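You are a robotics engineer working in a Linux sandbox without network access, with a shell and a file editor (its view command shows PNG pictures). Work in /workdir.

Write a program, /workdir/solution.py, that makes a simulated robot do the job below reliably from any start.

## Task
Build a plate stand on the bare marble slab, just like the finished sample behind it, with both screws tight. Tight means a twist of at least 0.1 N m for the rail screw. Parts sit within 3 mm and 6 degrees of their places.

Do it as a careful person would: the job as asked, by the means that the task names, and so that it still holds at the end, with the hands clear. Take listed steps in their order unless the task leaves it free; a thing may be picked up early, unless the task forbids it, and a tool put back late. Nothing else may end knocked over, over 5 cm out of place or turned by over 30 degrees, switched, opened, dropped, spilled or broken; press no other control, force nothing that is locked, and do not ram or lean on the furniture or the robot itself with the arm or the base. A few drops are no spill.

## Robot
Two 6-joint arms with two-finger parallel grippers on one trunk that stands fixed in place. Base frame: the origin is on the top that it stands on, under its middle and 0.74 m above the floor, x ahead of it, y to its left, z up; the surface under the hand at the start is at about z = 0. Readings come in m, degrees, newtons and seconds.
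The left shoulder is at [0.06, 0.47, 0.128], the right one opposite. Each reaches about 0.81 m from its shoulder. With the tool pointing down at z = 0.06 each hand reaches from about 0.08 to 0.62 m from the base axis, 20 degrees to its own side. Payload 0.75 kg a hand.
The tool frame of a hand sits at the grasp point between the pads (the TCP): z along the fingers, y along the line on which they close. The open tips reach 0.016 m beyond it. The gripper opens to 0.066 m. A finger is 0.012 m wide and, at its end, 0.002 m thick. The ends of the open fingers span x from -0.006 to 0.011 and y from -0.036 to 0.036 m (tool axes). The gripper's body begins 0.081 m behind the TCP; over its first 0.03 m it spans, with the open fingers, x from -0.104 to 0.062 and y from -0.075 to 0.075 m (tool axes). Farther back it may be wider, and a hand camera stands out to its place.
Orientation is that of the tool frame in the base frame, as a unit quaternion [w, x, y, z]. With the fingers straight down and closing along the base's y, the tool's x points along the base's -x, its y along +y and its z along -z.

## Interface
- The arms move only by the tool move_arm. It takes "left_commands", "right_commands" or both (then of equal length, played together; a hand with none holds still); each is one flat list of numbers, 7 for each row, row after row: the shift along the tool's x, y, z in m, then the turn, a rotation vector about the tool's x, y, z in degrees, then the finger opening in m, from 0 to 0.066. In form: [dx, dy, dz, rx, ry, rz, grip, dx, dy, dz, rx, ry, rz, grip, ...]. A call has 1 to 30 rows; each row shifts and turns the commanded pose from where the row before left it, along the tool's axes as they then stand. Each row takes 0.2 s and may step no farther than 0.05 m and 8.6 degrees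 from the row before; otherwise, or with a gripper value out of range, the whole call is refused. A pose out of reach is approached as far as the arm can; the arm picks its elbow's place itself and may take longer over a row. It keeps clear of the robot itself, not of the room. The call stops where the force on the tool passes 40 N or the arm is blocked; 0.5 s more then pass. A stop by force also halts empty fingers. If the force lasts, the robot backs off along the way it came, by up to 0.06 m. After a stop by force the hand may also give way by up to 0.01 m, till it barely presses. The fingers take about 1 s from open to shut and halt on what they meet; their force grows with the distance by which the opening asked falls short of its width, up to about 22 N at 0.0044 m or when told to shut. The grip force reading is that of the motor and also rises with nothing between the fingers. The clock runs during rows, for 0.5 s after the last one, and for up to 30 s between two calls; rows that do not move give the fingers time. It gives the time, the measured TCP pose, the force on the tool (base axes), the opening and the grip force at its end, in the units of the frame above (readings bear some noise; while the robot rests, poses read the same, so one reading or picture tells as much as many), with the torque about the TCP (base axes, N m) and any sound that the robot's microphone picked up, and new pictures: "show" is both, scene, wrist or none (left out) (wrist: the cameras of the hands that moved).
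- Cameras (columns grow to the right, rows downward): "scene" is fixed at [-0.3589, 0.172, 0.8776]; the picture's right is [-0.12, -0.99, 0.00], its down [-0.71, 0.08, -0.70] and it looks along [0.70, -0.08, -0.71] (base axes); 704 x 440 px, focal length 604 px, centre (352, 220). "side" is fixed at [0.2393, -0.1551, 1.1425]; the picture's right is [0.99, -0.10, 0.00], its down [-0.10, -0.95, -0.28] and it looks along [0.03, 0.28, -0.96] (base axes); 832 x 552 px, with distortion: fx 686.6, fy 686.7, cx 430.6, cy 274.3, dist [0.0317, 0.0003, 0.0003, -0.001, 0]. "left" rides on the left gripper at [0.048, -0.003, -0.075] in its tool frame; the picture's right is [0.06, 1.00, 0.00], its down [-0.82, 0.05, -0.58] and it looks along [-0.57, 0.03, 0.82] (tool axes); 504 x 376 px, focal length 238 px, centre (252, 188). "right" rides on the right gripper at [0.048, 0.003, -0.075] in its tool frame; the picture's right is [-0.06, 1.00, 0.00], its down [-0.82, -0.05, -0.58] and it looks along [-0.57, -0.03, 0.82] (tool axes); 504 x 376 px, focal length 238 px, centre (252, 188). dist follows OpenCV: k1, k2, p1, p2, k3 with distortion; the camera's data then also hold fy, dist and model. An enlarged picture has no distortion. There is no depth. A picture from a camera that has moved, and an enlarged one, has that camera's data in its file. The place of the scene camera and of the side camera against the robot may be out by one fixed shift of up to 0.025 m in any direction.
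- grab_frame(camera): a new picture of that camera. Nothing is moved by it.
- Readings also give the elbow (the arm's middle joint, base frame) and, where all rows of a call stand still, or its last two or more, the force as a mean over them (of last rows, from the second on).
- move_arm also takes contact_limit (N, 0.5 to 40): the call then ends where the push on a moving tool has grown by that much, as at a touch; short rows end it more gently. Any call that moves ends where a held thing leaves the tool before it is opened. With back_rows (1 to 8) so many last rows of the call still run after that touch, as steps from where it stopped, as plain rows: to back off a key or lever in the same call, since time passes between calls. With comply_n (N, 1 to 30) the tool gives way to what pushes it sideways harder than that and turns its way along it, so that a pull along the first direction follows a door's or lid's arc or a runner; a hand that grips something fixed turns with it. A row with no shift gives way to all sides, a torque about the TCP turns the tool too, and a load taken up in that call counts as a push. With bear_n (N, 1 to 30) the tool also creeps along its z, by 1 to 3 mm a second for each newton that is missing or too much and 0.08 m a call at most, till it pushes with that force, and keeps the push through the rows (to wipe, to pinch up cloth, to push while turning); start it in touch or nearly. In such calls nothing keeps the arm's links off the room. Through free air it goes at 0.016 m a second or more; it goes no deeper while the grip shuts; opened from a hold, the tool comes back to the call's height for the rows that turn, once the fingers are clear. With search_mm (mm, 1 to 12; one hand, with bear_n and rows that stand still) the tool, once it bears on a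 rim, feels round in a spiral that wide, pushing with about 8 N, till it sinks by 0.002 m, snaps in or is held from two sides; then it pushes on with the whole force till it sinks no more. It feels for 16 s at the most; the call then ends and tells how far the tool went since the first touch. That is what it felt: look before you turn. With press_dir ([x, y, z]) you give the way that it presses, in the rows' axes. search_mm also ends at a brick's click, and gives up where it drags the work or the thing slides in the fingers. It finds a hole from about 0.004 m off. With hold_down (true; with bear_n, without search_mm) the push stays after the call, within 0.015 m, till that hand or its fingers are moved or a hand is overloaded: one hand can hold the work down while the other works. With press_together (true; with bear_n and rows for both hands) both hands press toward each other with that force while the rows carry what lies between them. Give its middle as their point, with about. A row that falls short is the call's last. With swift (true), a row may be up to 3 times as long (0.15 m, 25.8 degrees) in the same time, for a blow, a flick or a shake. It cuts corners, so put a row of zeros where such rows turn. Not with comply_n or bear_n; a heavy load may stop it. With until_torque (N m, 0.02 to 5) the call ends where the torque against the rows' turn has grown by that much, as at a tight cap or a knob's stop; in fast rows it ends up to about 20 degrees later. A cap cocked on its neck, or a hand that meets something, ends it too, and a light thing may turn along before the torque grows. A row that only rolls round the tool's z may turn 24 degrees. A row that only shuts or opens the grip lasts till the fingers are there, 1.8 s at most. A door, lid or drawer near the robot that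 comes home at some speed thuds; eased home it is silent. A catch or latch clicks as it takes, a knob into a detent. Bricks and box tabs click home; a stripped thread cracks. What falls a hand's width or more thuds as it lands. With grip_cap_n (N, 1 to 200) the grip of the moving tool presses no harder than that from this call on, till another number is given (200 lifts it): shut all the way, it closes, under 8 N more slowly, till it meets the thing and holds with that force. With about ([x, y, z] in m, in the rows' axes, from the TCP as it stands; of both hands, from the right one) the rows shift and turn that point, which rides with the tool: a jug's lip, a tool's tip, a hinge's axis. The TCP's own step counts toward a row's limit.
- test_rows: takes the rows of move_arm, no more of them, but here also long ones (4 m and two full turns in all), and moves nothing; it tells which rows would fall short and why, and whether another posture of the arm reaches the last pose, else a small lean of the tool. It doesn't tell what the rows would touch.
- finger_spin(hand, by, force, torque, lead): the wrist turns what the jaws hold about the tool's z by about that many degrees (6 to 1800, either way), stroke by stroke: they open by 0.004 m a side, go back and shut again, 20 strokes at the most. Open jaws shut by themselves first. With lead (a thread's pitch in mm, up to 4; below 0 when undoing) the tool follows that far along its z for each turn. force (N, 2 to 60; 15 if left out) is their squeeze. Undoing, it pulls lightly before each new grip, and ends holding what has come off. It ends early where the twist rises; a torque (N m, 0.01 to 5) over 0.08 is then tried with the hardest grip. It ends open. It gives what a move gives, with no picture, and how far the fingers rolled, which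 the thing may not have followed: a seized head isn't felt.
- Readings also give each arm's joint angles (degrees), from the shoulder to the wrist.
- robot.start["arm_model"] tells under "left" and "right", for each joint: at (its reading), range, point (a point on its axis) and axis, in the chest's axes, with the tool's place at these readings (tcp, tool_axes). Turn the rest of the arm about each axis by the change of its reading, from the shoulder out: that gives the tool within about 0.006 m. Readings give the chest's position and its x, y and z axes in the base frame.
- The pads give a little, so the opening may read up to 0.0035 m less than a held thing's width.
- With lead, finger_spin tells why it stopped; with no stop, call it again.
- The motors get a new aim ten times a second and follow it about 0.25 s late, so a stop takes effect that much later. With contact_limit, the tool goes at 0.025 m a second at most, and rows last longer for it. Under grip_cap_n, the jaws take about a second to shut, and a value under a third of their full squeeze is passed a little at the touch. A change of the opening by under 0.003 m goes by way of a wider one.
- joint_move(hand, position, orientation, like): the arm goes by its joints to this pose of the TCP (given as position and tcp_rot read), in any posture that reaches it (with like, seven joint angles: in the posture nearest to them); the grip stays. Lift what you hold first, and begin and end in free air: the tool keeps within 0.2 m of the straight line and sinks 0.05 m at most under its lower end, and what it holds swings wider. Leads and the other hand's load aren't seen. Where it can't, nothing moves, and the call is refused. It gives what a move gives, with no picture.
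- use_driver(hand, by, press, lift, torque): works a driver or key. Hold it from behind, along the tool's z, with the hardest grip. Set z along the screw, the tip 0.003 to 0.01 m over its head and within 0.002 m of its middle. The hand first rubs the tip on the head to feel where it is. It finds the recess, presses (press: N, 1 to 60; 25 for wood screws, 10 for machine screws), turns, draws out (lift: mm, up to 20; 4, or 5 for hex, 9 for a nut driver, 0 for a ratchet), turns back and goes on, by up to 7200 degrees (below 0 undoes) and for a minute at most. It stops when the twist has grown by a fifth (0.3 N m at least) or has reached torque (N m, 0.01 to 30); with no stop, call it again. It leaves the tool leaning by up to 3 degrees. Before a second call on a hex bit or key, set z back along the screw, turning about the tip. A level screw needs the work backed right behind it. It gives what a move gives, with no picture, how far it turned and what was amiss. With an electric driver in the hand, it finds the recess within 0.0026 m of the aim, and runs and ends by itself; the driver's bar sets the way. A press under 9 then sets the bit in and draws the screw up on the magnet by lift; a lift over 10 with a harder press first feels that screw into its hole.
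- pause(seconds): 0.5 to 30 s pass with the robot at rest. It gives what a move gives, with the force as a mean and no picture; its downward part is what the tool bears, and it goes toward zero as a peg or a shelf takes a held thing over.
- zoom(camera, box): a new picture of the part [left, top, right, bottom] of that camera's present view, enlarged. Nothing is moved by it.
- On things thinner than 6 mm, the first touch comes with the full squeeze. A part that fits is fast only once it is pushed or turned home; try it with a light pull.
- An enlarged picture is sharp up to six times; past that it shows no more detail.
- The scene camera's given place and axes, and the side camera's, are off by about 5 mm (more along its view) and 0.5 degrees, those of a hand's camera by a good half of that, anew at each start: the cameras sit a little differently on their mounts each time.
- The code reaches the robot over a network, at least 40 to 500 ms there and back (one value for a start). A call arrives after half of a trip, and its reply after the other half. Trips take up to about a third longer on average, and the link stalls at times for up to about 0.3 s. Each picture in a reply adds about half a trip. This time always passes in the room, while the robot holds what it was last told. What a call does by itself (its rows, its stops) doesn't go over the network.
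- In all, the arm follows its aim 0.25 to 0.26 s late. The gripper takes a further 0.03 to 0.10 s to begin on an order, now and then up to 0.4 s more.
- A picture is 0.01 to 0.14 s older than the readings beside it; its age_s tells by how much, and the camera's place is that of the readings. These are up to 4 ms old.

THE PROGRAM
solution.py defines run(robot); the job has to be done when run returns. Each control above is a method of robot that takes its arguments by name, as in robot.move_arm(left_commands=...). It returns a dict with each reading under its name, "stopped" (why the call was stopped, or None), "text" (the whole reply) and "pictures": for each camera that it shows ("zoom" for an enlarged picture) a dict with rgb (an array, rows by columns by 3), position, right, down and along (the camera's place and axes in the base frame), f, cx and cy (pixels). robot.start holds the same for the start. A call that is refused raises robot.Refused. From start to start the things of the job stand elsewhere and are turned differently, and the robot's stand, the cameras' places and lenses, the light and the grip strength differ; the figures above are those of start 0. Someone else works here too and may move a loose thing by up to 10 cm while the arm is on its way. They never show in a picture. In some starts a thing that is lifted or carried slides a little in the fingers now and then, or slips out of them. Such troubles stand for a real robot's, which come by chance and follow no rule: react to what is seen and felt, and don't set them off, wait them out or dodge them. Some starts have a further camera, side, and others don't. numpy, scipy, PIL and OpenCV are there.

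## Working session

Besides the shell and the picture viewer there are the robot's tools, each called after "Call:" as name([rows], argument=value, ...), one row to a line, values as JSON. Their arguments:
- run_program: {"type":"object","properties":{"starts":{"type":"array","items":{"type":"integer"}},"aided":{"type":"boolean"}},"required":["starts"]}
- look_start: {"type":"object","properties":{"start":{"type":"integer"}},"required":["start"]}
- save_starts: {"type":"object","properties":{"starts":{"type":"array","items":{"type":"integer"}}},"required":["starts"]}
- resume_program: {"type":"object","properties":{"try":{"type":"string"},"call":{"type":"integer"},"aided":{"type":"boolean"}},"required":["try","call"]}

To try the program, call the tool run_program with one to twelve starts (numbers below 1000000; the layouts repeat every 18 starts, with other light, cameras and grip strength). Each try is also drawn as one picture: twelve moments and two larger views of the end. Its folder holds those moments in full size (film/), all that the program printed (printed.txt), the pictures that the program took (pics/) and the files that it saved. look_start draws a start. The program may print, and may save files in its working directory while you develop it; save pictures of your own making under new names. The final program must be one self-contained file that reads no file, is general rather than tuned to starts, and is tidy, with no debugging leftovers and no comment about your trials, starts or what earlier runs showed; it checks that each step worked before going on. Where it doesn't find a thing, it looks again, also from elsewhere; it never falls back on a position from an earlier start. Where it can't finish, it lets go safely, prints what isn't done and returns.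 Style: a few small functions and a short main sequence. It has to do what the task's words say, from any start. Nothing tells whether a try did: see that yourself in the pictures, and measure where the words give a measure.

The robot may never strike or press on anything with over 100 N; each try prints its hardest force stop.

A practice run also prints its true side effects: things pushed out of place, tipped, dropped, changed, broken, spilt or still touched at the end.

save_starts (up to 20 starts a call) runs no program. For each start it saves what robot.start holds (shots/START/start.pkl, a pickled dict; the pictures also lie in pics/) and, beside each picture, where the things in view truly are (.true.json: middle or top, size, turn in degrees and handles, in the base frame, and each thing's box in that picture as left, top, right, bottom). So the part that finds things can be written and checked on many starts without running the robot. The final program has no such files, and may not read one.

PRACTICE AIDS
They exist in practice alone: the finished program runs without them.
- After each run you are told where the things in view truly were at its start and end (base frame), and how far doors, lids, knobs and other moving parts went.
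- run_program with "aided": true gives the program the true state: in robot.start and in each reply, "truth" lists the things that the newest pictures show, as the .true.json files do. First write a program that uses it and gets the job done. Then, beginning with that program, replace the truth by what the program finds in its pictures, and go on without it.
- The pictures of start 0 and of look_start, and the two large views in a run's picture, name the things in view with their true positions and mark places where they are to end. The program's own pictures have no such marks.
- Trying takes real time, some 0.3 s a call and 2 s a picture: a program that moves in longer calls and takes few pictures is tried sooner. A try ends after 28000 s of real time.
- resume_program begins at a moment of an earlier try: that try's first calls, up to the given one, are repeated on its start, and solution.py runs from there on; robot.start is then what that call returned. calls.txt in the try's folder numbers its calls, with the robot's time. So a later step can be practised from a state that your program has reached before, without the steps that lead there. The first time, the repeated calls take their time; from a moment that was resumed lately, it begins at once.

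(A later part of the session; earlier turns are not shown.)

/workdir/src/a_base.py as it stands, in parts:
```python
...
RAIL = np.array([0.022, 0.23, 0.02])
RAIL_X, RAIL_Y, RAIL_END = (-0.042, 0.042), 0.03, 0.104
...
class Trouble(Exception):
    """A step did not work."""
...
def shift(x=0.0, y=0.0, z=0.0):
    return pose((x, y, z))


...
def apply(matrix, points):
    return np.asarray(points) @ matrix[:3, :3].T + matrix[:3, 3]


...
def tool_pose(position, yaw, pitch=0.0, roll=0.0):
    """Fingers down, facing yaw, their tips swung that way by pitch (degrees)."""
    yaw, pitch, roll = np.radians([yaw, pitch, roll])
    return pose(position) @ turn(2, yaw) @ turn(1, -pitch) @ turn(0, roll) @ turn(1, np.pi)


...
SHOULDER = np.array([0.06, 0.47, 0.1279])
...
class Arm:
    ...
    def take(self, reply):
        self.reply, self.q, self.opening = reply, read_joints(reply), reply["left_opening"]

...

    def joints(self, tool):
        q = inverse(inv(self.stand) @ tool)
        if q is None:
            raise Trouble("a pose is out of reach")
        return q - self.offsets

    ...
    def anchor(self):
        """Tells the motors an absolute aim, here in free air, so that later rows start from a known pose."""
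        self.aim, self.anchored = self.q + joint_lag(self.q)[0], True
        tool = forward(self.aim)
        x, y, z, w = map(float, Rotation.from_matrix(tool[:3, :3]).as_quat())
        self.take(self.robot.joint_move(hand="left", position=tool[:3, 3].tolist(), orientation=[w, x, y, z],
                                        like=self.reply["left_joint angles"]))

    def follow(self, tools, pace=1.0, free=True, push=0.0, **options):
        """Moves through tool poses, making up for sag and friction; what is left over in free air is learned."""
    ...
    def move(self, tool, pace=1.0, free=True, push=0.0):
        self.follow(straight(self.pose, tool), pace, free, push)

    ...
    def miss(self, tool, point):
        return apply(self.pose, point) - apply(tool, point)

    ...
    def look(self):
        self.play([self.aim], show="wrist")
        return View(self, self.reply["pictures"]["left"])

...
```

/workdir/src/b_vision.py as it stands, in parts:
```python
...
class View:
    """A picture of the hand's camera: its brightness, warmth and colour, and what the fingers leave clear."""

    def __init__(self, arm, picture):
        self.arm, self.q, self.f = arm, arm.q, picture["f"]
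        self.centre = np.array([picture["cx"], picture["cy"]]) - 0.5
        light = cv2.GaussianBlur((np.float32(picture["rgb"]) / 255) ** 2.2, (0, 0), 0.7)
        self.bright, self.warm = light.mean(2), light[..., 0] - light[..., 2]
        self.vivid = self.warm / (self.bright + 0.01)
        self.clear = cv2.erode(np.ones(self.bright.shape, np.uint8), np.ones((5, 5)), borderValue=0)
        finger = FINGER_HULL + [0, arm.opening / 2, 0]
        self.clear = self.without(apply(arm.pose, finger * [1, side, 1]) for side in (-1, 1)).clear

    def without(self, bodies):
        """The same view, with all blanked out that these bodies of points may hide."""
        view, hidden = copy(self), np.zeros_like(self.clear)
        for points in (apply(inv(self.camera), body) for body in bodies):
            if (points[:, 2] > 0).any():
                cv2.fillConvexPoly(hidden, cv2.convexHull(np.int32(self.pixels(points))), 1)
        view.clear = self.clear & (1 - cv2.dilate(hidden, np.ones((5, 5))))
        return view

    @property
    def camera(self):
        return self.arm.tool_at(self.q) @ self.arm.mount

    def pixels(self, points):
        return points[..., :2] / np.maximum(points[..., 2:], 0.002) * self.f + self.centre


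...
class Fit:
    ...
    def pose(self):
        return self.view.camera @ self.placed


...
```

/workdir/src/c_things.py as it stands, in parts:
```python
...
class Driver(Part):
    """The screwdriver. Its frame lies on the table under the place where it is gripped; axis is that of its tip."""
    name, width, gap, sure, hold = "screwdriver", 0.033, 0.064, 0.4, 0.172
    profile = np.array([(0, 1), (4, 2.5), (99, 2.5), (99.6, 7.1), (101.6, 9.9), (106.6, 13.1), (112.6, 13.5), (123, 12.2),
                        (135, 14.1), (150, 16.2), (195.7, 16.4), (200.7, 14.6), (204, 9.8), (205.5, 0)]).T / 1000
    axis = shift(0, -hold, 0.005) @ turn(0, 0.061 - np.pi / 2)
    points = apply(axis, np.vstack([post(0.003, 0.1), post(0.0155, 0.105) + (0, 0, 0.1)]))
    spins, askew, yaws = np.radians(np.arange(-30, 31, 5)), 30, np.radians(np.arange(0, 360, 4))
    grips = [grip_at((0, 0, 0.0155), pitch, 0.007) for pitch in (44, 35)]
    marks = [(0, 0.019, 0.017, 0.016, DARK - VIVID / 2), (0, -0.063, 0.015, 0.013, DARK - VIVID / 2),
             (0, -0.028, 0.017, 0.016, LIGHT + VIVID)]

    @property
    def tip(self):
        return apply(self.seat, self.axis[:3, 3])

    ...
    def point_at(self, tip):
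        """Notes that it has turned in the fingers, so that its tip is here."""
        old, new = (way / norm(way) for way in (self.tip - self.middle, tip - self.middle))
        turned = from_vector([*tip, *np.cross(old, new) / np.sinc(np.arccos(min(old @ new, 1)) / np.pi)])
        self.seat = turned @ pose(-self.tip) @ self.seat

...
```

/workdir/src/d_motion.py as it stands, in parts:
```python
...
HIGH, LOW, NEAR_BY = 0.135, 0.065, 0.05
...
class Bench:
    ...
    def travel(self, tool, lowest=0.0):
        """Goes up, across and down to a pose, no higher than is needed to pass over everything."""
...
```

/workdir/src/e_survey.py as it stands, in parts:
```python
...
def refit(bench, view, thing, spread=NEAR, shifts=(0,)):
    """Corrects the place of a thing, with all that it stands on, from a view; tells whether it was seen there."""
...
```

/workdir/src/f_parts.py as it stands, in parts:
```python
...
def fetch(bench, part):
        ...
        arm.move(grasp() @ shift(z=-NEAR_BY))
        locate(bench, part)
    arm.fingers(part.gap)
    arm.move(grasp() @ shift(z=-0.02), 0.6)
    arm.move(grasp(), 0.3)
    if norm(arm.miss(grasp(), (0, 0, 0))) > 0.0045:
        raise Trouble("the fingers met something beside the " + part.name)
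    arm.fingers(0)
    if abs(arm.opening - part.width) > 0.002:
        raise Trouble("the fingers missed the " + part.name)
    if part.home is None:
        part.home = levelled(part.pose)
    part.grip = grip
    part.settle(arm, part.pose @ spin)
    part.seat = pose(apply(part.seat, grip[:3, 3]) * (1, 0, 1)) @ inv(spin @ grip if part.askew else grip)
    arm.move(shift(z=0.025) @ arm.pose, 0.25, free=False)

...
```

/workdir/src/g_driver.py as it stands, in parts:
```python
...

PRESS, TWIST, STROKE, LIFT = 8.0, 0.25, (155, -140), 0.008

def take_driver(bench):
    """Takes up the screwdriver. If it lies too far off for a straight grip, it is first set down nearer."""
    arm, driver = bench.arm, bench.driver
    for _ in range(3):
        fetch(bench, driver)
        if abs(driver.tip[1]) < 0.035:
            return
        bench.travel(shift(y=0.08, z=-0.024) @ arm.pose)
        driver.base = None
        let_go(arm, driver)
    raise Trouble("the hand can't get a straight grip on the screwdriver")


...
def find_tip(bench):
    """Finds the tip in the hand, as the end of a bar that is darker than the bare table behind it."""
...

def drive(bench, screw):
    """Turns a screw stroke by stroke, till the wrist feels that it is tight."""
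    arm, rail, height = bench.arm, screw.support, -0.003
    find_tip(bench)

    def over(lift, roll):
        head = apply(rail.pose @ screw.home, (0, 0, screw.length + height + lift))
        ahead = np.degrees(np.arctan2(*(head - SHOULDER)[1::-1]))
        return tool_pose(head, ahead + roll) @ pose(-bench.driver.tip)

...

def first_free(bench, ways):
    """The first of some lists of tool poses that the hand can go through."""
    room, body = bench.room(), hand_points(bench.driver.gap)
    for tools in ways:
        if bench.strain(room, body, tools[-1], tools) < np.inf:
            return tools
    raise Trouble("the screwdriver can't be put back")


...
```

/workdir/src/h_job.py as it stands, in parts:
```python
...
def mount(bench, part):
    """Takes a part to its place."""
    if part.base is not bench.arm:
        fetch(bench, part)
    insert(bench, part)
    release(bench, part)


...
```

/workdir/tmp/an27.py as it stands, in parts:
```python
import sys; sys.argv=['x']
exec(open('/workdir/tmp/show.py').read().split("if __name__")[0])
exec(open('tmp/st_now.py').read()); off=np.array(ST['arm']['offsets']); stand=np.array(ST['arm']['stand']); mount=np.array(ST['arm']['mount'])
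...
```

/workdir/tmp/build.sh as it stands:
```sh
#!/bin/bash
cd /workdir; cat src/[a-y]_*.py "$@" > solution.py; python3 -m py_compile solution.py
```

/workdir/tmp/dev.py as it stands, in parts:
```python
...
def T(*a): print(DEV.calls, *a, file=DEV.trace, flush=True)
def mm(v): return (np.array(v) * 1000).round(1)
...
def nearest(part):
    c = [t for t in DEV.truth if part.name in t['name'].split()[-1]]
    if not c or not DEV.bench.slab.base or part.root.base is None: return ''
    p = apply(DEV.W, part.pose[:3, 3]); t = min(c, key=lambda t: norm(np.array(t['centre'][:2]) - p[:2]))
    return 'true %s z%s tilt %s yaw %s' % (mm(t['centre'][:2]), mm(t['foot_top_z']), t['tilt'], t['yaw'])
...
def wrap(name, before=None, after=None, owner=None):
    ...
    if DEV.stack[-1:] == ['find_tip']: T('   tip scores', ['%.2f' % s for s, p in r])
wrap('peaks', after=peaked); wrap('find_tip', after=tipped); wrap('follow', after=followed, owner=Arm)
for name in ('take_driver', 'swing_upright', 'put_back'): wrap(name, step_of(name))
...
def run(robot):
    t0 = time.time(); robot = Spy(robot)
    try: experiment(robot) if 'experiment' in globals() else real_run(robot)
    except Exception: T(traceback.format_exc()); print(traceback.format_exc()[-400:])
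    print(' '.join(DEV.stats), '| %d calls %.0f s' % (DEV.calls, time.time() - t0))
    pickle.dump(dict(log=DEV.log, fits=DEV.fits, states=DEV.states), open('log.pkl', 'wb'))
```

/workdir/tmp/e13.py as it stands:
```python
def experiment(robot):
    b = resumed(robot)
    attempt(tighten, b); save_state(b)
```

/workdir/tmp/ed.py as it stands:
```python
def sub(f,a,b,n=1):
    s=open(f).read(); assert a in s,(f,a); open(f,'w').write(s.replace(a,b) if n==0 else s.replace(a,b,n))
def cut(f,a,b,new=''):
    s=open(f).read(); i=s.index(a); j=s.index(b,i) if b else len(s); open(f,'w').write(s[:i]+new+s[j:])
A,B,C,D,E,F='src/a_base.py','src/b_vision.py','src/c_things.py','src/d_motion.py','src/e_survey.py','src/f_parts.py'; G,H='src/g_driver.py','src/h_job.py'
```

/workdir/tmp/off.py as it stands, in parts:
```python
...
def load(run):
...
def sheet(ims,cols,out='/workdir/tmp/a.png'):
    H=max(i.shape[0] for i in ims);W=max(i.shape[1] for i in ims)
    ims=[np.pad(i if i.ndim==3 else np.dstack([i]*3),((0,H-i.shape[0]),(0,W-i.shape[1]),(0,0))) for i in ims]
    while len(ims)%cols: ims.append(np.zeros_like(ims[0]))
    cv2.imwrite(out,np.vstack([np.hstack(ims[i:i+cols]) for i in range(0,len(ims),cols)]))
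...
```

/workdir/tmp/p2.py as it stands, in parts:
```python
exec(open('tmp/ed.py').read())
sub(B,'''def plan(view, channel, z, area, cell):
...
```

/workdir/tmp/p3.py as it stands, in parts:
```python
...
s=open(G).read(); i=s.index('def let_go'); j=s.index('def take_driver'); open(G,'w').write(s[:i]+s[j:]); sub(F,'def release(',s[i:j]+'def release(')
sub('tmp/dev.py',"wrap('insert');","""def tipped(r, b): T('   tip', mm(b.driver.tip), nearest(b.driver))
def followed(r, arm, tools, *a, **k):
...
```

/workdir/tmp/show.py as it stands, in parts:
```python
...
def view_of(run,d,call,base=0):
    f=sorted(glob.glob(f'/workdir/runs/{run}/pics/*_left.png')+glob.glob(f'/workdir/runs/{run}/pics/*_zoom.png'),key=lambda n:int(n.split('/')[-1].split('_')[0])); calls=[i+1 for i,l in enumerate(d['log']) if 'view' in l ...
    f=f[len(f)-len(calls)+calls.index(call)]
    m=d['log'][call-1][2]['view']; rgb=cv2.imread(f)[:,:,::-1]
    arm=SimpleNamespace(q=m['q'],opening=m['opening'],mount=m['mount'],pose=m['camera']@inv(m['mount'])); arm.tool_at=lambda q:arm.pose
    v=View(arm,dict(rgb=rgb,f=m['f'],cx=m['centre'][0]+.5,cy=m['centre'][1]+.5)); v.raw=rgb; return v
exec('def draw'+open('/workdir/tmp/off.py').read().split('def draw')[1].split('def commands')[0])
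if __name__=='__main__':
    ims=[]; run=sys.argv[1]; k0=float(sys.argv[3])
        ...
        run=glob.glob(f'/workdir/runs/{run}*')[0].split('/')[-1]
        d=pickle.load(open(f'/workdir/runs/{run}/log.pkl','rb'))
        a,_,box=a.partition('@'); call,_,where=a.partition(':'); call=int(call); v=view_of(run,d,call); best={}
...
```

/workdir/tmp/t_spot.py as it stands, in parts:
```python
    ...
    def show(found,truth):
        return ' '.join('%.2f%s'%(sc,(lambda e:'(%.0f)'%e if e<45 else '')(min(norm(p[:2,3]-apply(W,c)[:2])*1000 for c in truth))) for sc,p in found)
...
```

View /workdir/tmp/a.png

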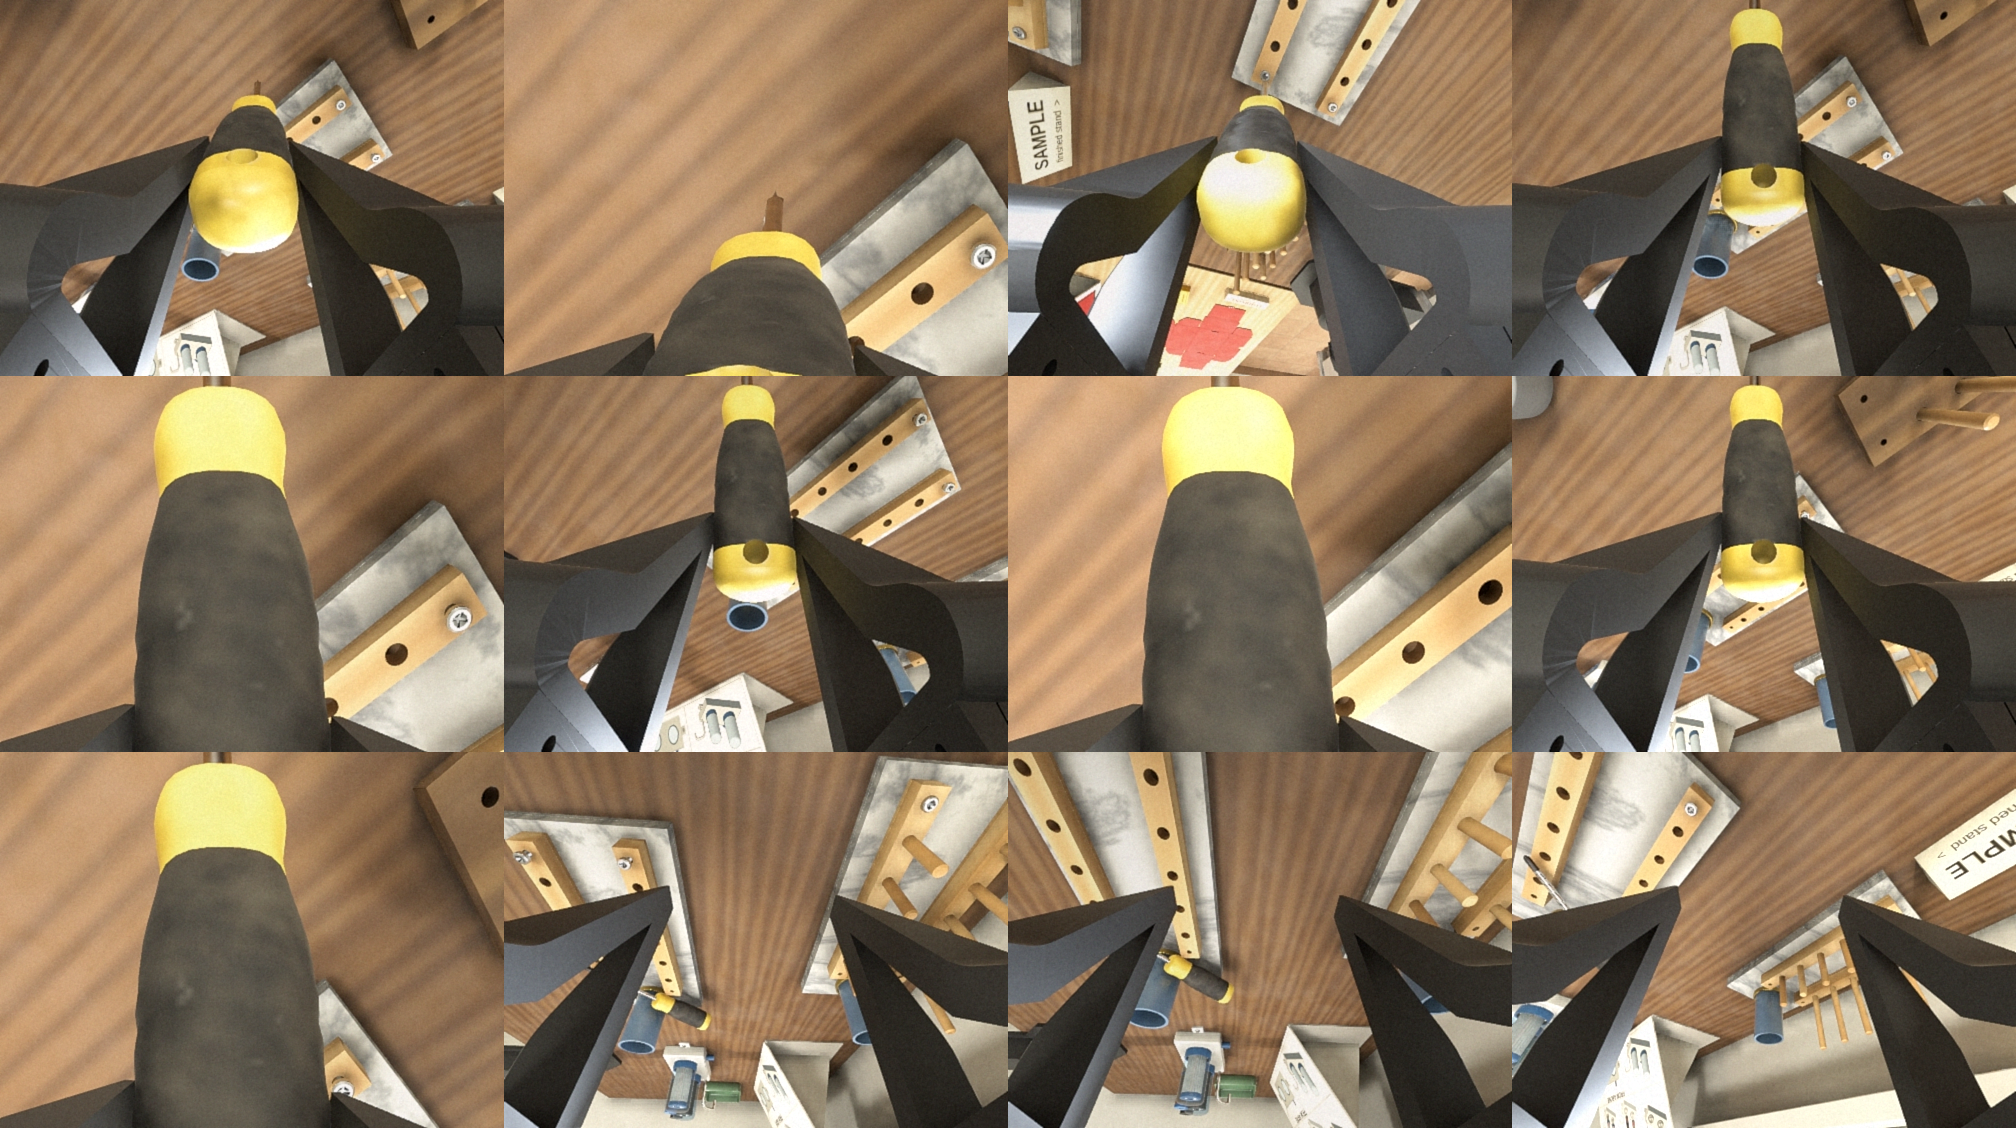

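View /workdir/runs/033_start7/film.png

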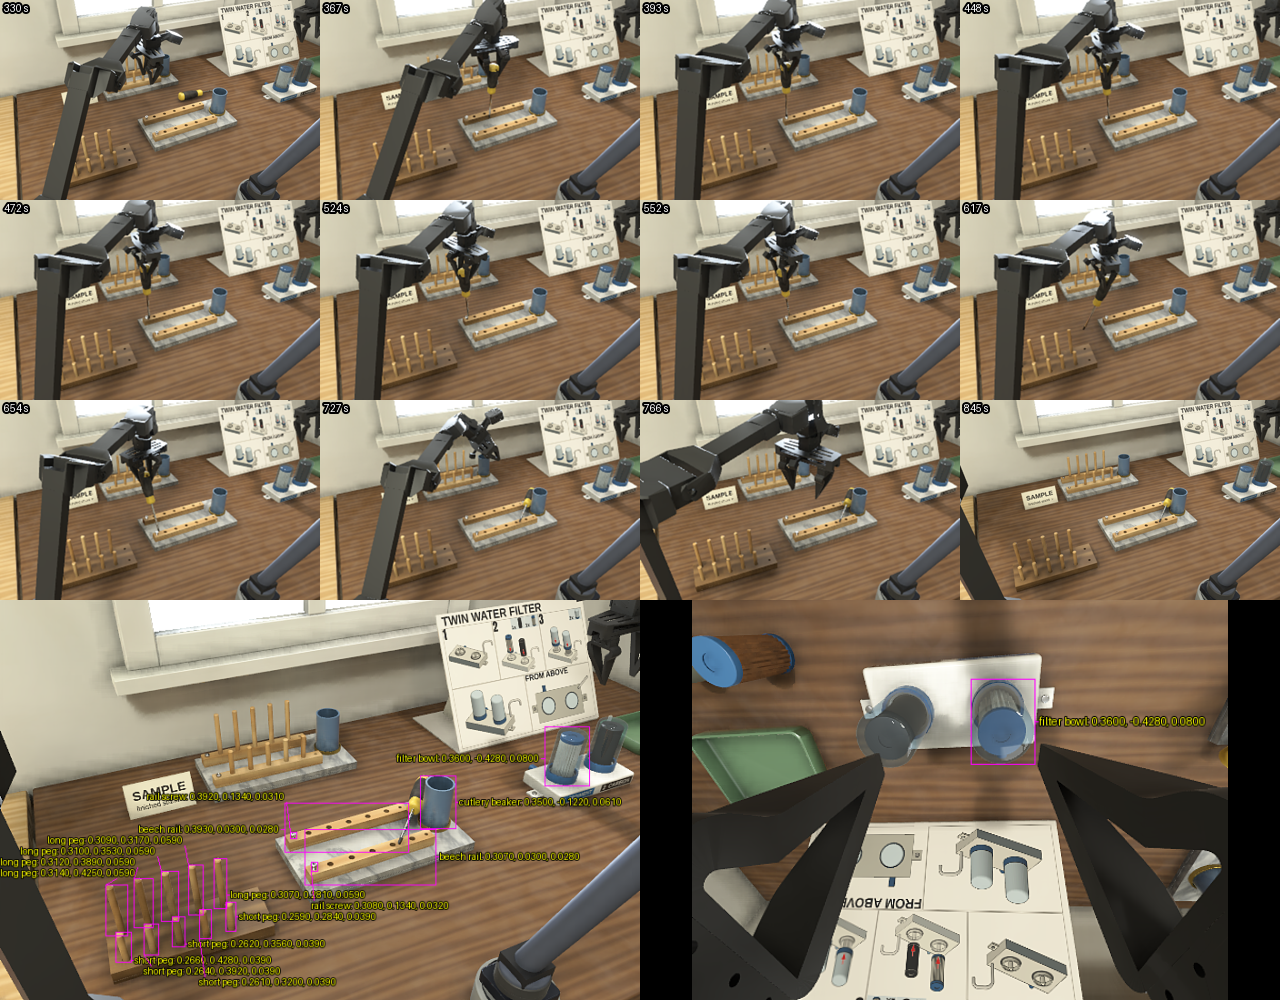

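```bash
cd /workdir; cat > tmp/p4.py <<'EOF'
exec(open('tmp/ed.py').read())
sub(C,'np.radians(np.arange(-30, 31, 5)), 30,','np.radians(np.arange(-30, 31, 5)), 1000,')
sub(C,'"screwdriver", 0.033,','"screwdriver", 0.0325,')
sub(F,'if abs(arm.opening - part.width) > 0.002:','if abs(arm.opening - part.width) > 0.002 + 0.05 * part.width * bool(part.askew):')
sub(G,'< 0.035:','< 0.008:')
cut(G,'def drive(','def first_free(','''def over(bench, screw, height, roll, aside=0.0):
    """The pose with the tip at a height over the rail at a screw, and the wrist rolled so many degrees."""
    point = apply(screw.support.pose, (0, RAIL_END + aside, RAIL[2] + height))
    ahead = np.degrees(np.arctan2(*(point - SHOULDER)[1::-1]))
    return tool_pose(point, ahead + roll) @ pose(-bench.driver.tip)


def set_down(bench, screw, height, aside=0.0):
    """Lowers the tip from a height till it bears on something; gives its height there."""
    for _ in range(6):
        tool = over(bench, screw, height, STROKE[0], aside)
        bench.arm.move(tool, 0.2, free=False, push=PRESS)
        sunk = -bench.arm.miss(tool, bench.driver.tip)[2]
        height -= sunk
        if sunk < 0.001:
            return height
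    raise Trouble("the tip of the screwdriver meets nothing")


def gauge(bench, screw):
    """Measures where the tip is in the hand: across by eye, and along the line of sight by touching the rail."""
    arm, driver, aside = bench.arm, bench.driver, -0.014
    find_tip(bench)
    bench.travel(over(bench, screw, 0.025, STROKE[0], aside), LOW)
    refit(bench, arm.look(), screw.support)
    longer, sight_line = set_down(bench, screw, 0.002, aside), driver.tip - arm.mount[:3, 3]
    driver.point_at(driver.tip + longer * sight_line / sight_line[2])
    arm.move(over(bench, screw, 0.02, STROKE[0], aside), 0.4, free=False)


def feels_tight(bench, screw, height):
    """Turns on a little; tells whether the wrist then bears the twist of a tight screw."""
    arm = bench.arm
    for _ in range(5):
        arm.follow([over(bench, screw, height, arm.roll - 4)], free=False, push=PRESS)
        if arm.reply["left_wrist_torque"][2] > TWIST:
            return True
    return False


def stroke(bench, screw, height):
    """Sets the tip into a screw and turns it as far as the wrist goes; gives the tip's height over the rail after it."""
    arm = bench.arm
    arm.follow([over(bench, screw, height + LIFT, roll) for roll in np.linspace(arm.roll, STROKE[0], 30)])
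    height = set_down(bench, screw, height)
    if height > SEATED / 2:
        try:
            arm.follow([over(bench, screw, height, roll) for roll in np.linspace(*STROKE, 40)],
                       free=False, push=PRESS, until_torque=TWIST)
        except Trouble:
            screw.tight = feels_tight(bench, screw, height)
        height += arm.miss(over(bench, screw, height, arm.roll), bench.driver.tip)[2]
    screw.tight &= abs(height - SEATED) < SEATED * 0.7
    arm.move(over(bench, screw, height + LIFT, arm.roll), 0.4, free=False)
    if not arm.anchored:
        arm.anchor()
    return height


def drive(bench, screw):
    """Turns a screw stroke by stroke till it is tight. After a stroke that gained nothing the tip is measured anew."""
    arm = bench.arm
    for _ in range(6):
        gauge(bench, screw)
        height, opening = 0.012, arm.opening
        for _ in range(12):
            before, height = height, stroke(bench, screw, height)
            if screw.tight:
                screw.home = screw.seat = screw.home @ shift(z=-screw.travel)
                return
            if not SEATED / 2 < height < before - 0.0001 or abs(arm.opening - opening) > 0.0005:
                break
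    raise Trouble("a screw does not come tight")


''')
sub(G,'PRESS, TWIST, STROKE, LIFT = 8.0, 0.25, (155, -140), 0.008','''PRESS, TWIST, STROKE = 8.0, 0.25, (155, -140)  # N, N m and the wrist's roll in degrees
LIFT, SEATED = 0.008, 0.0024  # how high the tip is lifted to turn back, and how high over the rail it ends''')
sub(A,'''    def joints(self, tool):''','''    @property
    def roll(self):
        return np.degrees(self.q[5])

    def joints(self, tool):''')
sub('tmp/dev.py',"wrap('peaks',","wrap('stroke', after=lambda r, b, s, h: T('   stroke', mm(r), s.tight, nearest(s))); wrap('gauge', after=lambda r, b, s: T('   gauged', mm(b.driver.tip))); wrap('peaks',")
sub('tmp/dev.py',"print(traceback.format_exc()[-400:])","print(traceback.format_exc()[-150:])")
EOF
python3 tmp/p4.py; tmp/build.sh tmp/dev.py tmp/st_now.py tmp/e13.py
```

```text
(no output)
```

Call:
resume_program(try="026_start7", call=233, aided=true)

```text
start 7: the program ran to its end; ended at 2045 s after 792 calls; force stops 0; side effects: none; picture: runs/034_start7/film.png
truly, at the start (base frame, m): beech rail middle [0.524, 0.302, 0.01], turned 107.0 degrees; short peg middle [0.266, 0.426, 0.039], turned 88.0 degrees; short peg middle [0.265, 0.39, 0.039], turned 88.0 degrees; short peg middle [0.263, 0.354, 0.039], turned 88.0 degrees; short peg middle [0.262, 0.318, 0.039], turned 88.0 degrees; short peg middle [0.26, 0.282, 0.039], turned 88.0 degrees; beech rail middle [0.404, 0.311, 0.01], turned -83.0 degrees; long peg middle [0.314, 0.424, 0.059], turned 88.0 degrees; long peg middle [0.313, 0.388, 0.059], turned 88.0 degrees; long peg middle [0.311, 0.353, 0.059], turned 88.0 degrees; long peg middle [0.31, 0.317, 0.059], turned 88.0 degrees; long peg middle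 [0.308, 0.281, 0.059], turned 88.0 degrees; cutlery beaker middle [0.545, 0.123, 0.043], turned 69.0 degrees; rail screw middle [0.259, 0.243, 0.022], turned 88.0 degrees; rail screw middle [0.307, 0.241, 0.022], turned 88.0 degrees; bare marble slab middle [0.35, 0.0, 0.016], turned -90.0 degrees
truly, at the end (base frame, m): beech rail middle [0.393, 0.03, 0.028], turned 90.0 degrees; short peg middle [0.266, 0.428, 0.039], turned 87.0 degrees; short peg middle [0.264, 0.392, 0.039], turned 87.0 degrees; short peg middle [0.262, 0.356, 0.039], turned 87.0 degrees; short peg middle [0.261, 0.32, 0.039], turned 87.0 degrees; short peg middle [0.259, 0.284, 0.039], turned 87.0 degrees; beech rail middle [0.309, 0.03, 0.028], turned -90.0 degrees; long peg middle [0.314, 0.425, 0.059], turned 87.0 degrees; long peg middle [0.312, 0.389, 0.059], turned 87.0 degrees; long peg middle [0.31, 0.353, 0.059], turned 87.0 degrees; long peg middle [0.309, 0.317, 0.059], turned 87.0 degrees; long peg middle [0.307, 0.281, 0.059], turned 87.0 degrees; cutlery beaker middle [0.35, -0.122, 0.061], turned 38.0 degrees; rail screw middle [0.308, 0.134, 0.026], turned -32.0 degrees; rail screw middle [0.392, 0.134, 0.026], turned -150.0 degrees; cross screwdriver middle [0.488, -0.127, 0.015], turned -86.0 degrees
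Trying again: a screw does not come tight
Trying again: the screwdriver is not where it was
Trying again: a screw does not come tight
!196 !207 !285 !307 !329 !339 !361 !371 !394 T !541 !564 !571 !639 !663 !673 !697 !707 !717 !746 !775 T | 792 calls 2770 s
```

```bash
cd /workdir; grep -v "zoom 2" runs/034_start7/trace.txt | cut -c1-150 | head -120
```

```text
0 === take_driver
5 survey screwdriver [488.4 -76.5  -1.3]
6    grip [0] spin 5 q [ 44.1  60.   41.4  37.7  49.7 -59.7]
9    refit screwdriver True 147 0.64 [-0.6  0.8 -0.  -0.  -0.   0.1]
11    refit screwdriver True 88 0.46 [ 0.4  2.6  0.8 -0.1  0.  -0.2]
16    holding op 33.2 28.7
25 survey screwdriver [489.3   4.5  -2.2]
26    grip [1] spin 0 q [ 38.9  50.7  55.8  33.7  55.9 -68.2]
29    refit screwdriver True 165 0.67 [-0.2  0.2 -0.  -0.  -0.   0.1]
31    refit screwdriver True 123 0.57 [ 0.3 -0.9 -0.1  0.2  0.  -0. ]
36    holding op 32.6 28.7
36 === swing_upright
42 === drive
47    tip scores ['1.26', '0.15']
47    tip [ -5.7   2.3 178.5] true [230.  76.] z[ 50. 257.] tilt 84 yaw -43.0
50    refit rail True 59 0.84 [ 0.4  0.3 -0.1 -0.   0.  -0.2]
53    gauged [ -5.5   2.2 177.1]
58      push tip [-0.5 -0.4 -1.3] z 44.8 q5 -138 Mz 0.05 op 31.0
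59    stroke 6.8 False true [392. 134.] z[15. 47.] tilt 0 yaw -1.0
64      push tip [-1.1 -0.2 -0.3] z 45.0 q5 -138 Mz 0.0 op 31.0
65    stroke 7.0 False true [392. 134.] z[15. 47.] tilt 0 yaw -164.0
70    tip scores ['1.24', '0.15']
70    tip [ -5.5   2.3 177.1] true [231.  77.] z[ 50. 257.] tilt 84 yaw -44.0
74    refit rail True 60 0.87 [-0.2 -0.3 -0.  -0.  -0.  -0.1]
76    gauged [ -6.1   2.3 179.8]
81      push tip [-0.9 -1.  -0.6] z 42.9 q5 -139 Mz 0.0 op 31.0
82    stroke 4.9 False true [392. 134.] z[14. 46.] tilt 0 yaw -91.0
87      push tip [-0.9 -0.3 -1.4] z 44.5 q5 -139 Mz 0.02 op 31.0
88    stroke 6.5 False true [392. 134.] z[14. 46.] tilt 0 yaw 170.0
93    tip scores ['1.21', '0.14']
93    tip [ -6.2   1.5 179.8] true [230.  77.] z[ 51. 258.] tilt 84 yaw -45.0
97    refit rail True 54 0.77 [ 0.2  0.1 -0.1 -0.  -0.   0.1]
100    gauged [ -6.2   1.5 179.8]
106      push tip [-0.8 -0.2 -1.1] z 42.3 q5 -139 Mz 0.03 op 31.0
107    stroke 4.4 False true [392. 134.] z[13. 45.] tilt 0 yaw -90.0
112      push tip [-1.1  1.9 -0.6] z 44.1 q5 -138 Mz 0.03 op 31.0
113    stroke 6.2 False true [392. 134.] z[13. 45.] tilt 0 yaw -163.0
118    tip scores ['1.26', '0.14']
118    tip [ -6.5   1.8 179.8] true [230.  77.] z[ 51. 258.] tilt 84 yaw -45.0
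122    refit rail True 59 0.84 [-0.4  0.3 -0.   0.  -0.  -0.1]
125    gauged [ -6.5   1.7 179.6]
130      push tip [-0.2  0.9 -0.5] z 44.4 q5 -138 Mz 0.01 op 31.0
131    stroke 6.3 False true [392. 134.] z[12. 44.] tilt 0 yaw 95.0
136      push tip [-2.  -0.8 -0.6] z 43.8 q5 -138 Mz 0.04 op 31.0
137    stroke 5.7 False true [392. 134.] z[12. 44.] tilt 0 yaw -5.0
142      push tip [-0.2 -0.2 -1. ] z 43.1 q5 -138 Mz 0.02 op 31.0
143    stroke 5.0 False true [392. 134.] z[12. 44.] tilt 0 yaw -43.0
148      push tip [ 0.1 -0.4 -2. ] z 43.8 q5 -138 Mz 0.03 op 31.0
149    stroke 5.7 False true [392. 134.] z[11. 43.] tilt 0 yaw 90.0
154    tip scores ['1.26', '0.14']
154    tip [ -6.2   1.8 179.6] true [230.  77.] z[ 47. 254.] tilt 84 yaw -43.0
158    refit rail True 57 0.83 [ 0.2 -0.6 -0.1 -0.  -0.   0. ]
160    gauged [ -6.8   1.8 182.4]
166      push tip [-0.6  0.  -1.8] z 40.0 q5 -138 Mz 0.06 op 31.0
167    stroke 2.0 False true [392. 134.] z[11. 43.] tilt 0 yaw -180.0
172      push tip [-0.5  0.4 -1.7] z 41.3 q5 -138 Mz 0.03 op 31.0
173    stroke 3.3 False true [392. 134.] z[11. 43.] tilt 0 yaw 108.0
178    tip scores ['1.21', '0.15']
178    tip [ -3.7  -0.2 182.4] true [230.  75.] z[ 44. 250.] tilt 84 yaw -49.0
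182    refit rail True 63 0.91 [-0.2  0.3 -0.1 -0.  -0.  -0.1]
184    gauged [ -5.6  -0.2 191.9]
189      push tip [ 0.5  1.5 -1.6] z 40.8 q5 -138 Mz 0.02 op 31.0
190    stroke 2.8 False true [392. 134.] z[10. 42.] tilt 0 yaw -26.0
195      push tip [-0.3  1.7 -1. ] z 41.1 q5 -138 Mz 0.02 op 31.0
196    stroke 3.1 False true [392. 134.] z[10. 42.] tilt 0 yaw -56.0
196 TROUBLE in drive : a screw does not come tight
198 === put_back
207    refit screwdriver False 26 0.12 [-0.4 -0.4 -0.   0.  -0.   2.2]
207 TROUBLE in locate : the screwdriver is not where it was
210 === take_driver
216 survey screwdriver [492.6 -73.6   3.9]
217    grip [0] spin 0 q [ 43.6  60.2  40.9  37.7  50.1 -59.8]
220    refit screwdriver True 148 0.66 [0.2 0.6 0.1 0.  0.  0. ]
222    refit screwdriver True 88 0.47 [-0.1  0.   0.8  0.   0.  -0.1]
227    holding op 32.6 29.0
227 === swing_upright
233 === drive
238    tip scores ['1.26', '0.14']
238    tip [ -3.2   1.8 178.7] true [229.  78.] z[ 48. 255.] tilt 85 yaw -42.0
241    refit rail True 60 0.88 [ 0.4 -0.2 -0.1  0.   0.   0.1]
244    gauged [ -3.4   1.8 179.5]
249      push tip [ 0.3  1.3 -1. ] z 41.1 q5 -138 Mz -0.01 op 31.2
250    stroke 3.1 False true [392. 134.] z[10. 42.] tilt 0 yaw -78.0
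255      push tip [ 0.3  0.4 -2.2] z 40.1 q5 -138 Mz 0.1 op 31.2
256    stroke 2.1 False true [392. 134.] z[10. 42.] tilt 0 yaw -88.0
261      push tip [ 0.1  0.4 -2.2] z 40.0 q5 -138 Mz 0.08 op 31.2
262    stroke 1.9 False true [392. 134.] z[10. 42.] tilt 0 yaw -89.0
267      push tip [ 0.   0.6 -1.5] z 40.5 q5 -138 Mz -0.02 op 31.2
268    stroke 2.4 False true [392. 134.] z[10. 42.] tilt 0 yaw -89.0
273    tip scores ['1.18', '0.15']
273    tip [ -4.5   2.  179.5] true [231.  78.] z[ 49. 255.] tilt 85 yaw -42.0
277    refit rail True 58 0.84 [-0.2  0.2 -0.1 -0.  -0.   0. ]
280    gauged [ -4.6   2.  179.8]
285    ! move_arm stopped in row 8 (left hand): the torque grew by the amount asked; the commanded pose is now the measured one F [-2.5, 3.2, -3.5]
285 TROUBLE in follow : the arm was stopped: stopped in row 8 (left hand): the torque grew by the amount asked; the commanded pose is now the measured
286      push tip [-1.6 -0.5 -1. ] z 38.8 q5 114 Mz 0.01 op 31.2
287      push tip [-1.4 -0.6 -1. ] z 38.9 q5 114 Mz 0.13 op 31.2
288      push tip [-1.5 -0.5 -1.2] z 38.7 q5 113 Mz 0.11 op 31.2
289      push tip [-1.4 -0.7 -1. ] z 38.9 q5 113 Mz 0.25 op 31.2
290      push tip [-1.6 -0.4 -1. ] z 38.9 q5 113 Mz 0.23 op 31.2
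292    stroke 0.9 False true [392. 134.] z[10. 42.] tilt 0 yaw -109.0
297    tip scores ['1.28', '0.17']
297    tip [ -4.5   2.  179.8] true [228.  77.] z[ 49. 256.] tilt 84 yaw -42.0
300    refit rail True 58 0.83 [ 0.1 -0.4 -0.1 -0.  -0.  -0. ]
302    gauged [ -4.9   2.  181.8]
307    ! move_arm stopped in row 11 (left hand): the torque grew by the amount asked; the commanded pose is now the measured one F [-2.8, 2.8, -5.2]
307 TROUBLE in follow : the arm was stopped: stopped in row 11 (left hand): the torque grew by the amount asked; the commanded pose is now the measure
308      push tip [-2.6 -1.3 -0.9] z 38.8 q5 106 Mz -0.01 op 31.2
309      push tip [-2.6 -1.2 -0.9] z 38.7 q5 105 Mz 0.02 op 31.2
310      push tip [-2.5 -1.1 -0.9] z 38.8 q5 104 Mz 0.05 op 31.2
311      push tip [-2.6 -1.  -0.8] z 38.8 q5 103 Mz 0.04 op 31.2
312      push tip [-2.6 -0.9 -0.9] z 38.8 q5 102 Mz -0.04 op 31.2
314    stroke 0.9 False true [392. 134.] z[10. 42.] tilt 0 yaw -121.0
319    tip scores ['1.25', '0.15']
319    tip [ -6.    2.  181.8] true [231.  77.] z[ 51. 258.] tilt 84 yaw -42.0
322    refit rail True 61 0.87 [ 0.   0.4 -0.1 -0.  -0.   0.1]
325    gauged [ -6.    2.  181.7]
329    ! move_arm stopped in row 12 (left hand): the torque grew by the amount asked; the commanded pose is now the measured one F [-3.5, 4.2, -4.6]
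329 TROUBLE in follow : the arm was stopped: stopped in row 12 (left hand): the torque grew by the amount asked; the commanded pose is now the measure
330      push tip [-2.8 -1.3 -2.9] z 39.0 q5 99 Mz 0.05 op 31.2
```

```bash
cd /workdir; cat > tmp/an28.py <<'EOF'
import sys; sys.argv=['x']
exec(open('/workdir/tmp/show.py').read().split("if __name__")[0])
run='034_start7'; d=pickle.load(open(f'runs/{run}/log.pkl','rb')); ims=[]
for c,l in enumerate(d['log'],1):
    if 'view' in l[2] and l[0]=='move_arm' and 42<c<400 and l[2]['left_opening']<0.04:
        v=view_of(run,d,c); im=v.raw[60:280,182:322,::-1].copy(); cv2.putText(im,str(c),(2,14),0,.5,(0,255,255),2)
        for y in (40,100,160): im[y,::4]=255
        ims.append(im)
sheet(ims,12)
EOF
python3 tmp/an28.py; grep -v "zoom 2" runs/034_start7/trace.txt | grep -E "stroke|gauged|tip \[.*true|===|holding" | cut -c1-100 | tail -n +52 | head -70
```

```text
346    stroke 1.0 False true [392. 134.] z[10. 42.] tilt 0 yaw -134.0
351    tip [ -7.8   2.  181.7] true [231.  76.] z[ 49. 256.] tilt 83 yaw -43.0
357    gauged [ -7.7   2.  181.5]
368    stroke 1.3 False true [392. 134.] z[10. 42.] tilt 0 yaw -140.0
378    stroke 4.0 False true [392. 134.] z[10. 42.] tilt 0 yaw -146.0
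383    tip [ -6.2   1.5 181.5] true [230.  77.] z[ 46. 253.] tilt 84 yaw -45.0
389    gauged [ -6.8   1.5 184.3]
401    stroke 1.6 True true [392. 134.] z[10. 42.] tilt 0 yaw -151.0
401 === drive
406    tip [ -6.5   1.5 184.3] true [230.  77.] z[ 51. 258.] tilt 84 yaw -45.0
413    gauged [ -6.5   1.5 184.3]
419    stroke 6.6 False true [308. 134.] z[15. 47.] tilt 0 yaw 172.0
425    stroke 5.8 False true [308. 134.] z[15. 47.] tilt 0 yaw -99.0
431    stroke 5.2 False true [308. 134.] z[14. 46.] tilt 0 yaw -8.0
437    stroke 4.7 False true [308. 134.] z[13. 45.] tilt 0 yaw 171.0
443    stroke 4.2 False true [308. 134.] z[13. 45.] tilt 0 yaw -9.0
449    stroke 10.2 False true [308. 134.] z[13. 45.] tilt 0 yaw -109.0
454    tip [ -3.5  -0.2 184.3] true [230.  75.] z[ 41. 248.] tilt 84 yaw -48.0
460    gauged [ -5.2  -0.2 193.2]
466    stroke 4.0 False true [308. 134.] z[12. 44.] tilt 0 yaw 84.0
471    stroke 0.4 False true [308. 134.] z[12. 44.] tilt 0 yaw 84.0
476    tip [ -2.7   7.8 193.2] true [230.  79.] z[ 49. 256.] tilt 86 yaw -23.0
483    gauged [ -2.9   7.8 193.8]
489    stroke 5.3 False true [308. 134.] z[12. 44.] tilt 0 yaw 50.0
494    tip [  0.3  -4.5 193.8] true [226.  77.] z[ 46. 252.] tilt 86 yaw -69.0
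500    gauged [ -0.1  -4.5 195.9]
506    stroke 5.2 False true [308. 134.] z[11. 43.] tilt 0 yaw 179.0
512    stroke 4.7 False true [308. 134.] z[11. 43.] tilt 0 yaw 3.0
518    stroke 8.0 False true [308. 134.] z[10. 42.] tilt 0 yaw 135.0
523    tip [  4.    0.  195.9] true [226.  79.] z[ 44. 249.] tilt 87 yaw -52.0
529    gauged [  3.    0.  202.3]
536    stroke 2.0 False true [308. 134.] z[10. 42.] tilt 0 yaw 56.0
548    stroke 1.2 False true [308. 134.] z[10. 42.] tilt 0 yaw 25.0
553    tip [  2.2   0.3 202.3] true [227.  77.] z[ 45. 251.] tilt 86 yaw -51.0
560    gauged [  2.2   0.3 202.5]
571    stroke 0.9 False true [308. 134.] z[10. 42.] tilt 0 yaw 13.0
574 === take_driver
615    holding op 32.3 29.7
615 === swing_upright
621 === drive
626    tip [ -3.3   1.8 175.9] true [230.  75.] z[ 48. 255.] tilt 86 yaw -44.0
633    gauged [ -3.3   1.8 176. ]
646    stroke 1.0 False true [308. 134.] z[10. 42.] tilt 0 yaw 8.0
651    tip [ -1.7   1.5 176. ] true [229.  76.] z[ 47. 253.] tilt 87 yaw -45.0
658    gauged [ -1.8   1.5 176.2]
670    stroke 1.2 False true [308. 134.] z[10. 42.] tilt 0 yaw 0.0
680    stroke 0.8 False true [308. 134.] z[10. 42.] tilt 0 yaw -6.0
685    tip [ -1.3   1.5 176.2] true [230.  77.] z[ 50. 256.] tilt 86 yaw -45.0
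692    gauged [ -1.2   1.5 175.9]
704    stroke 3.1 False true [308. 134.] z[10. 42.] tilt 0 yaw -10.0
714    stroke 1.3 False true [308. 134.] z[10. 42.] tilt 0 yaw -18.0
724    stroke 1.5 False true [308. 134.] z[10. 42.] tilt 0 yaw -24.0
729    tip [ -0.3   1.  175.9] true [230.  77.] z[ 49. 255.] tilt 87 yaw -43.0
736    gauged [ -0.3   1.  175.9]
742    stroke 2.3 False true [308. 134.] z[10. 42.] tilt 0 yaw -24.0
753    stroke 1.0 False true [308. 134.] z[10. 42.] tilt 0 yaw -28.0
758    tip [ -1.    0.8 175.9] true [229.  77.] z[ 50. 256.] tilt 86 yaw -45.0
765    gauged [ -1.1   0.8 176.1]
771    stroke 2.5 False true [308. 134.] z[10. 42.] tilt 0 yaw -28.0
782    stroke 1.1 True true [308. 134.] z[10. 42.] tilt 0 yaw -32.0
782 === put_back
```

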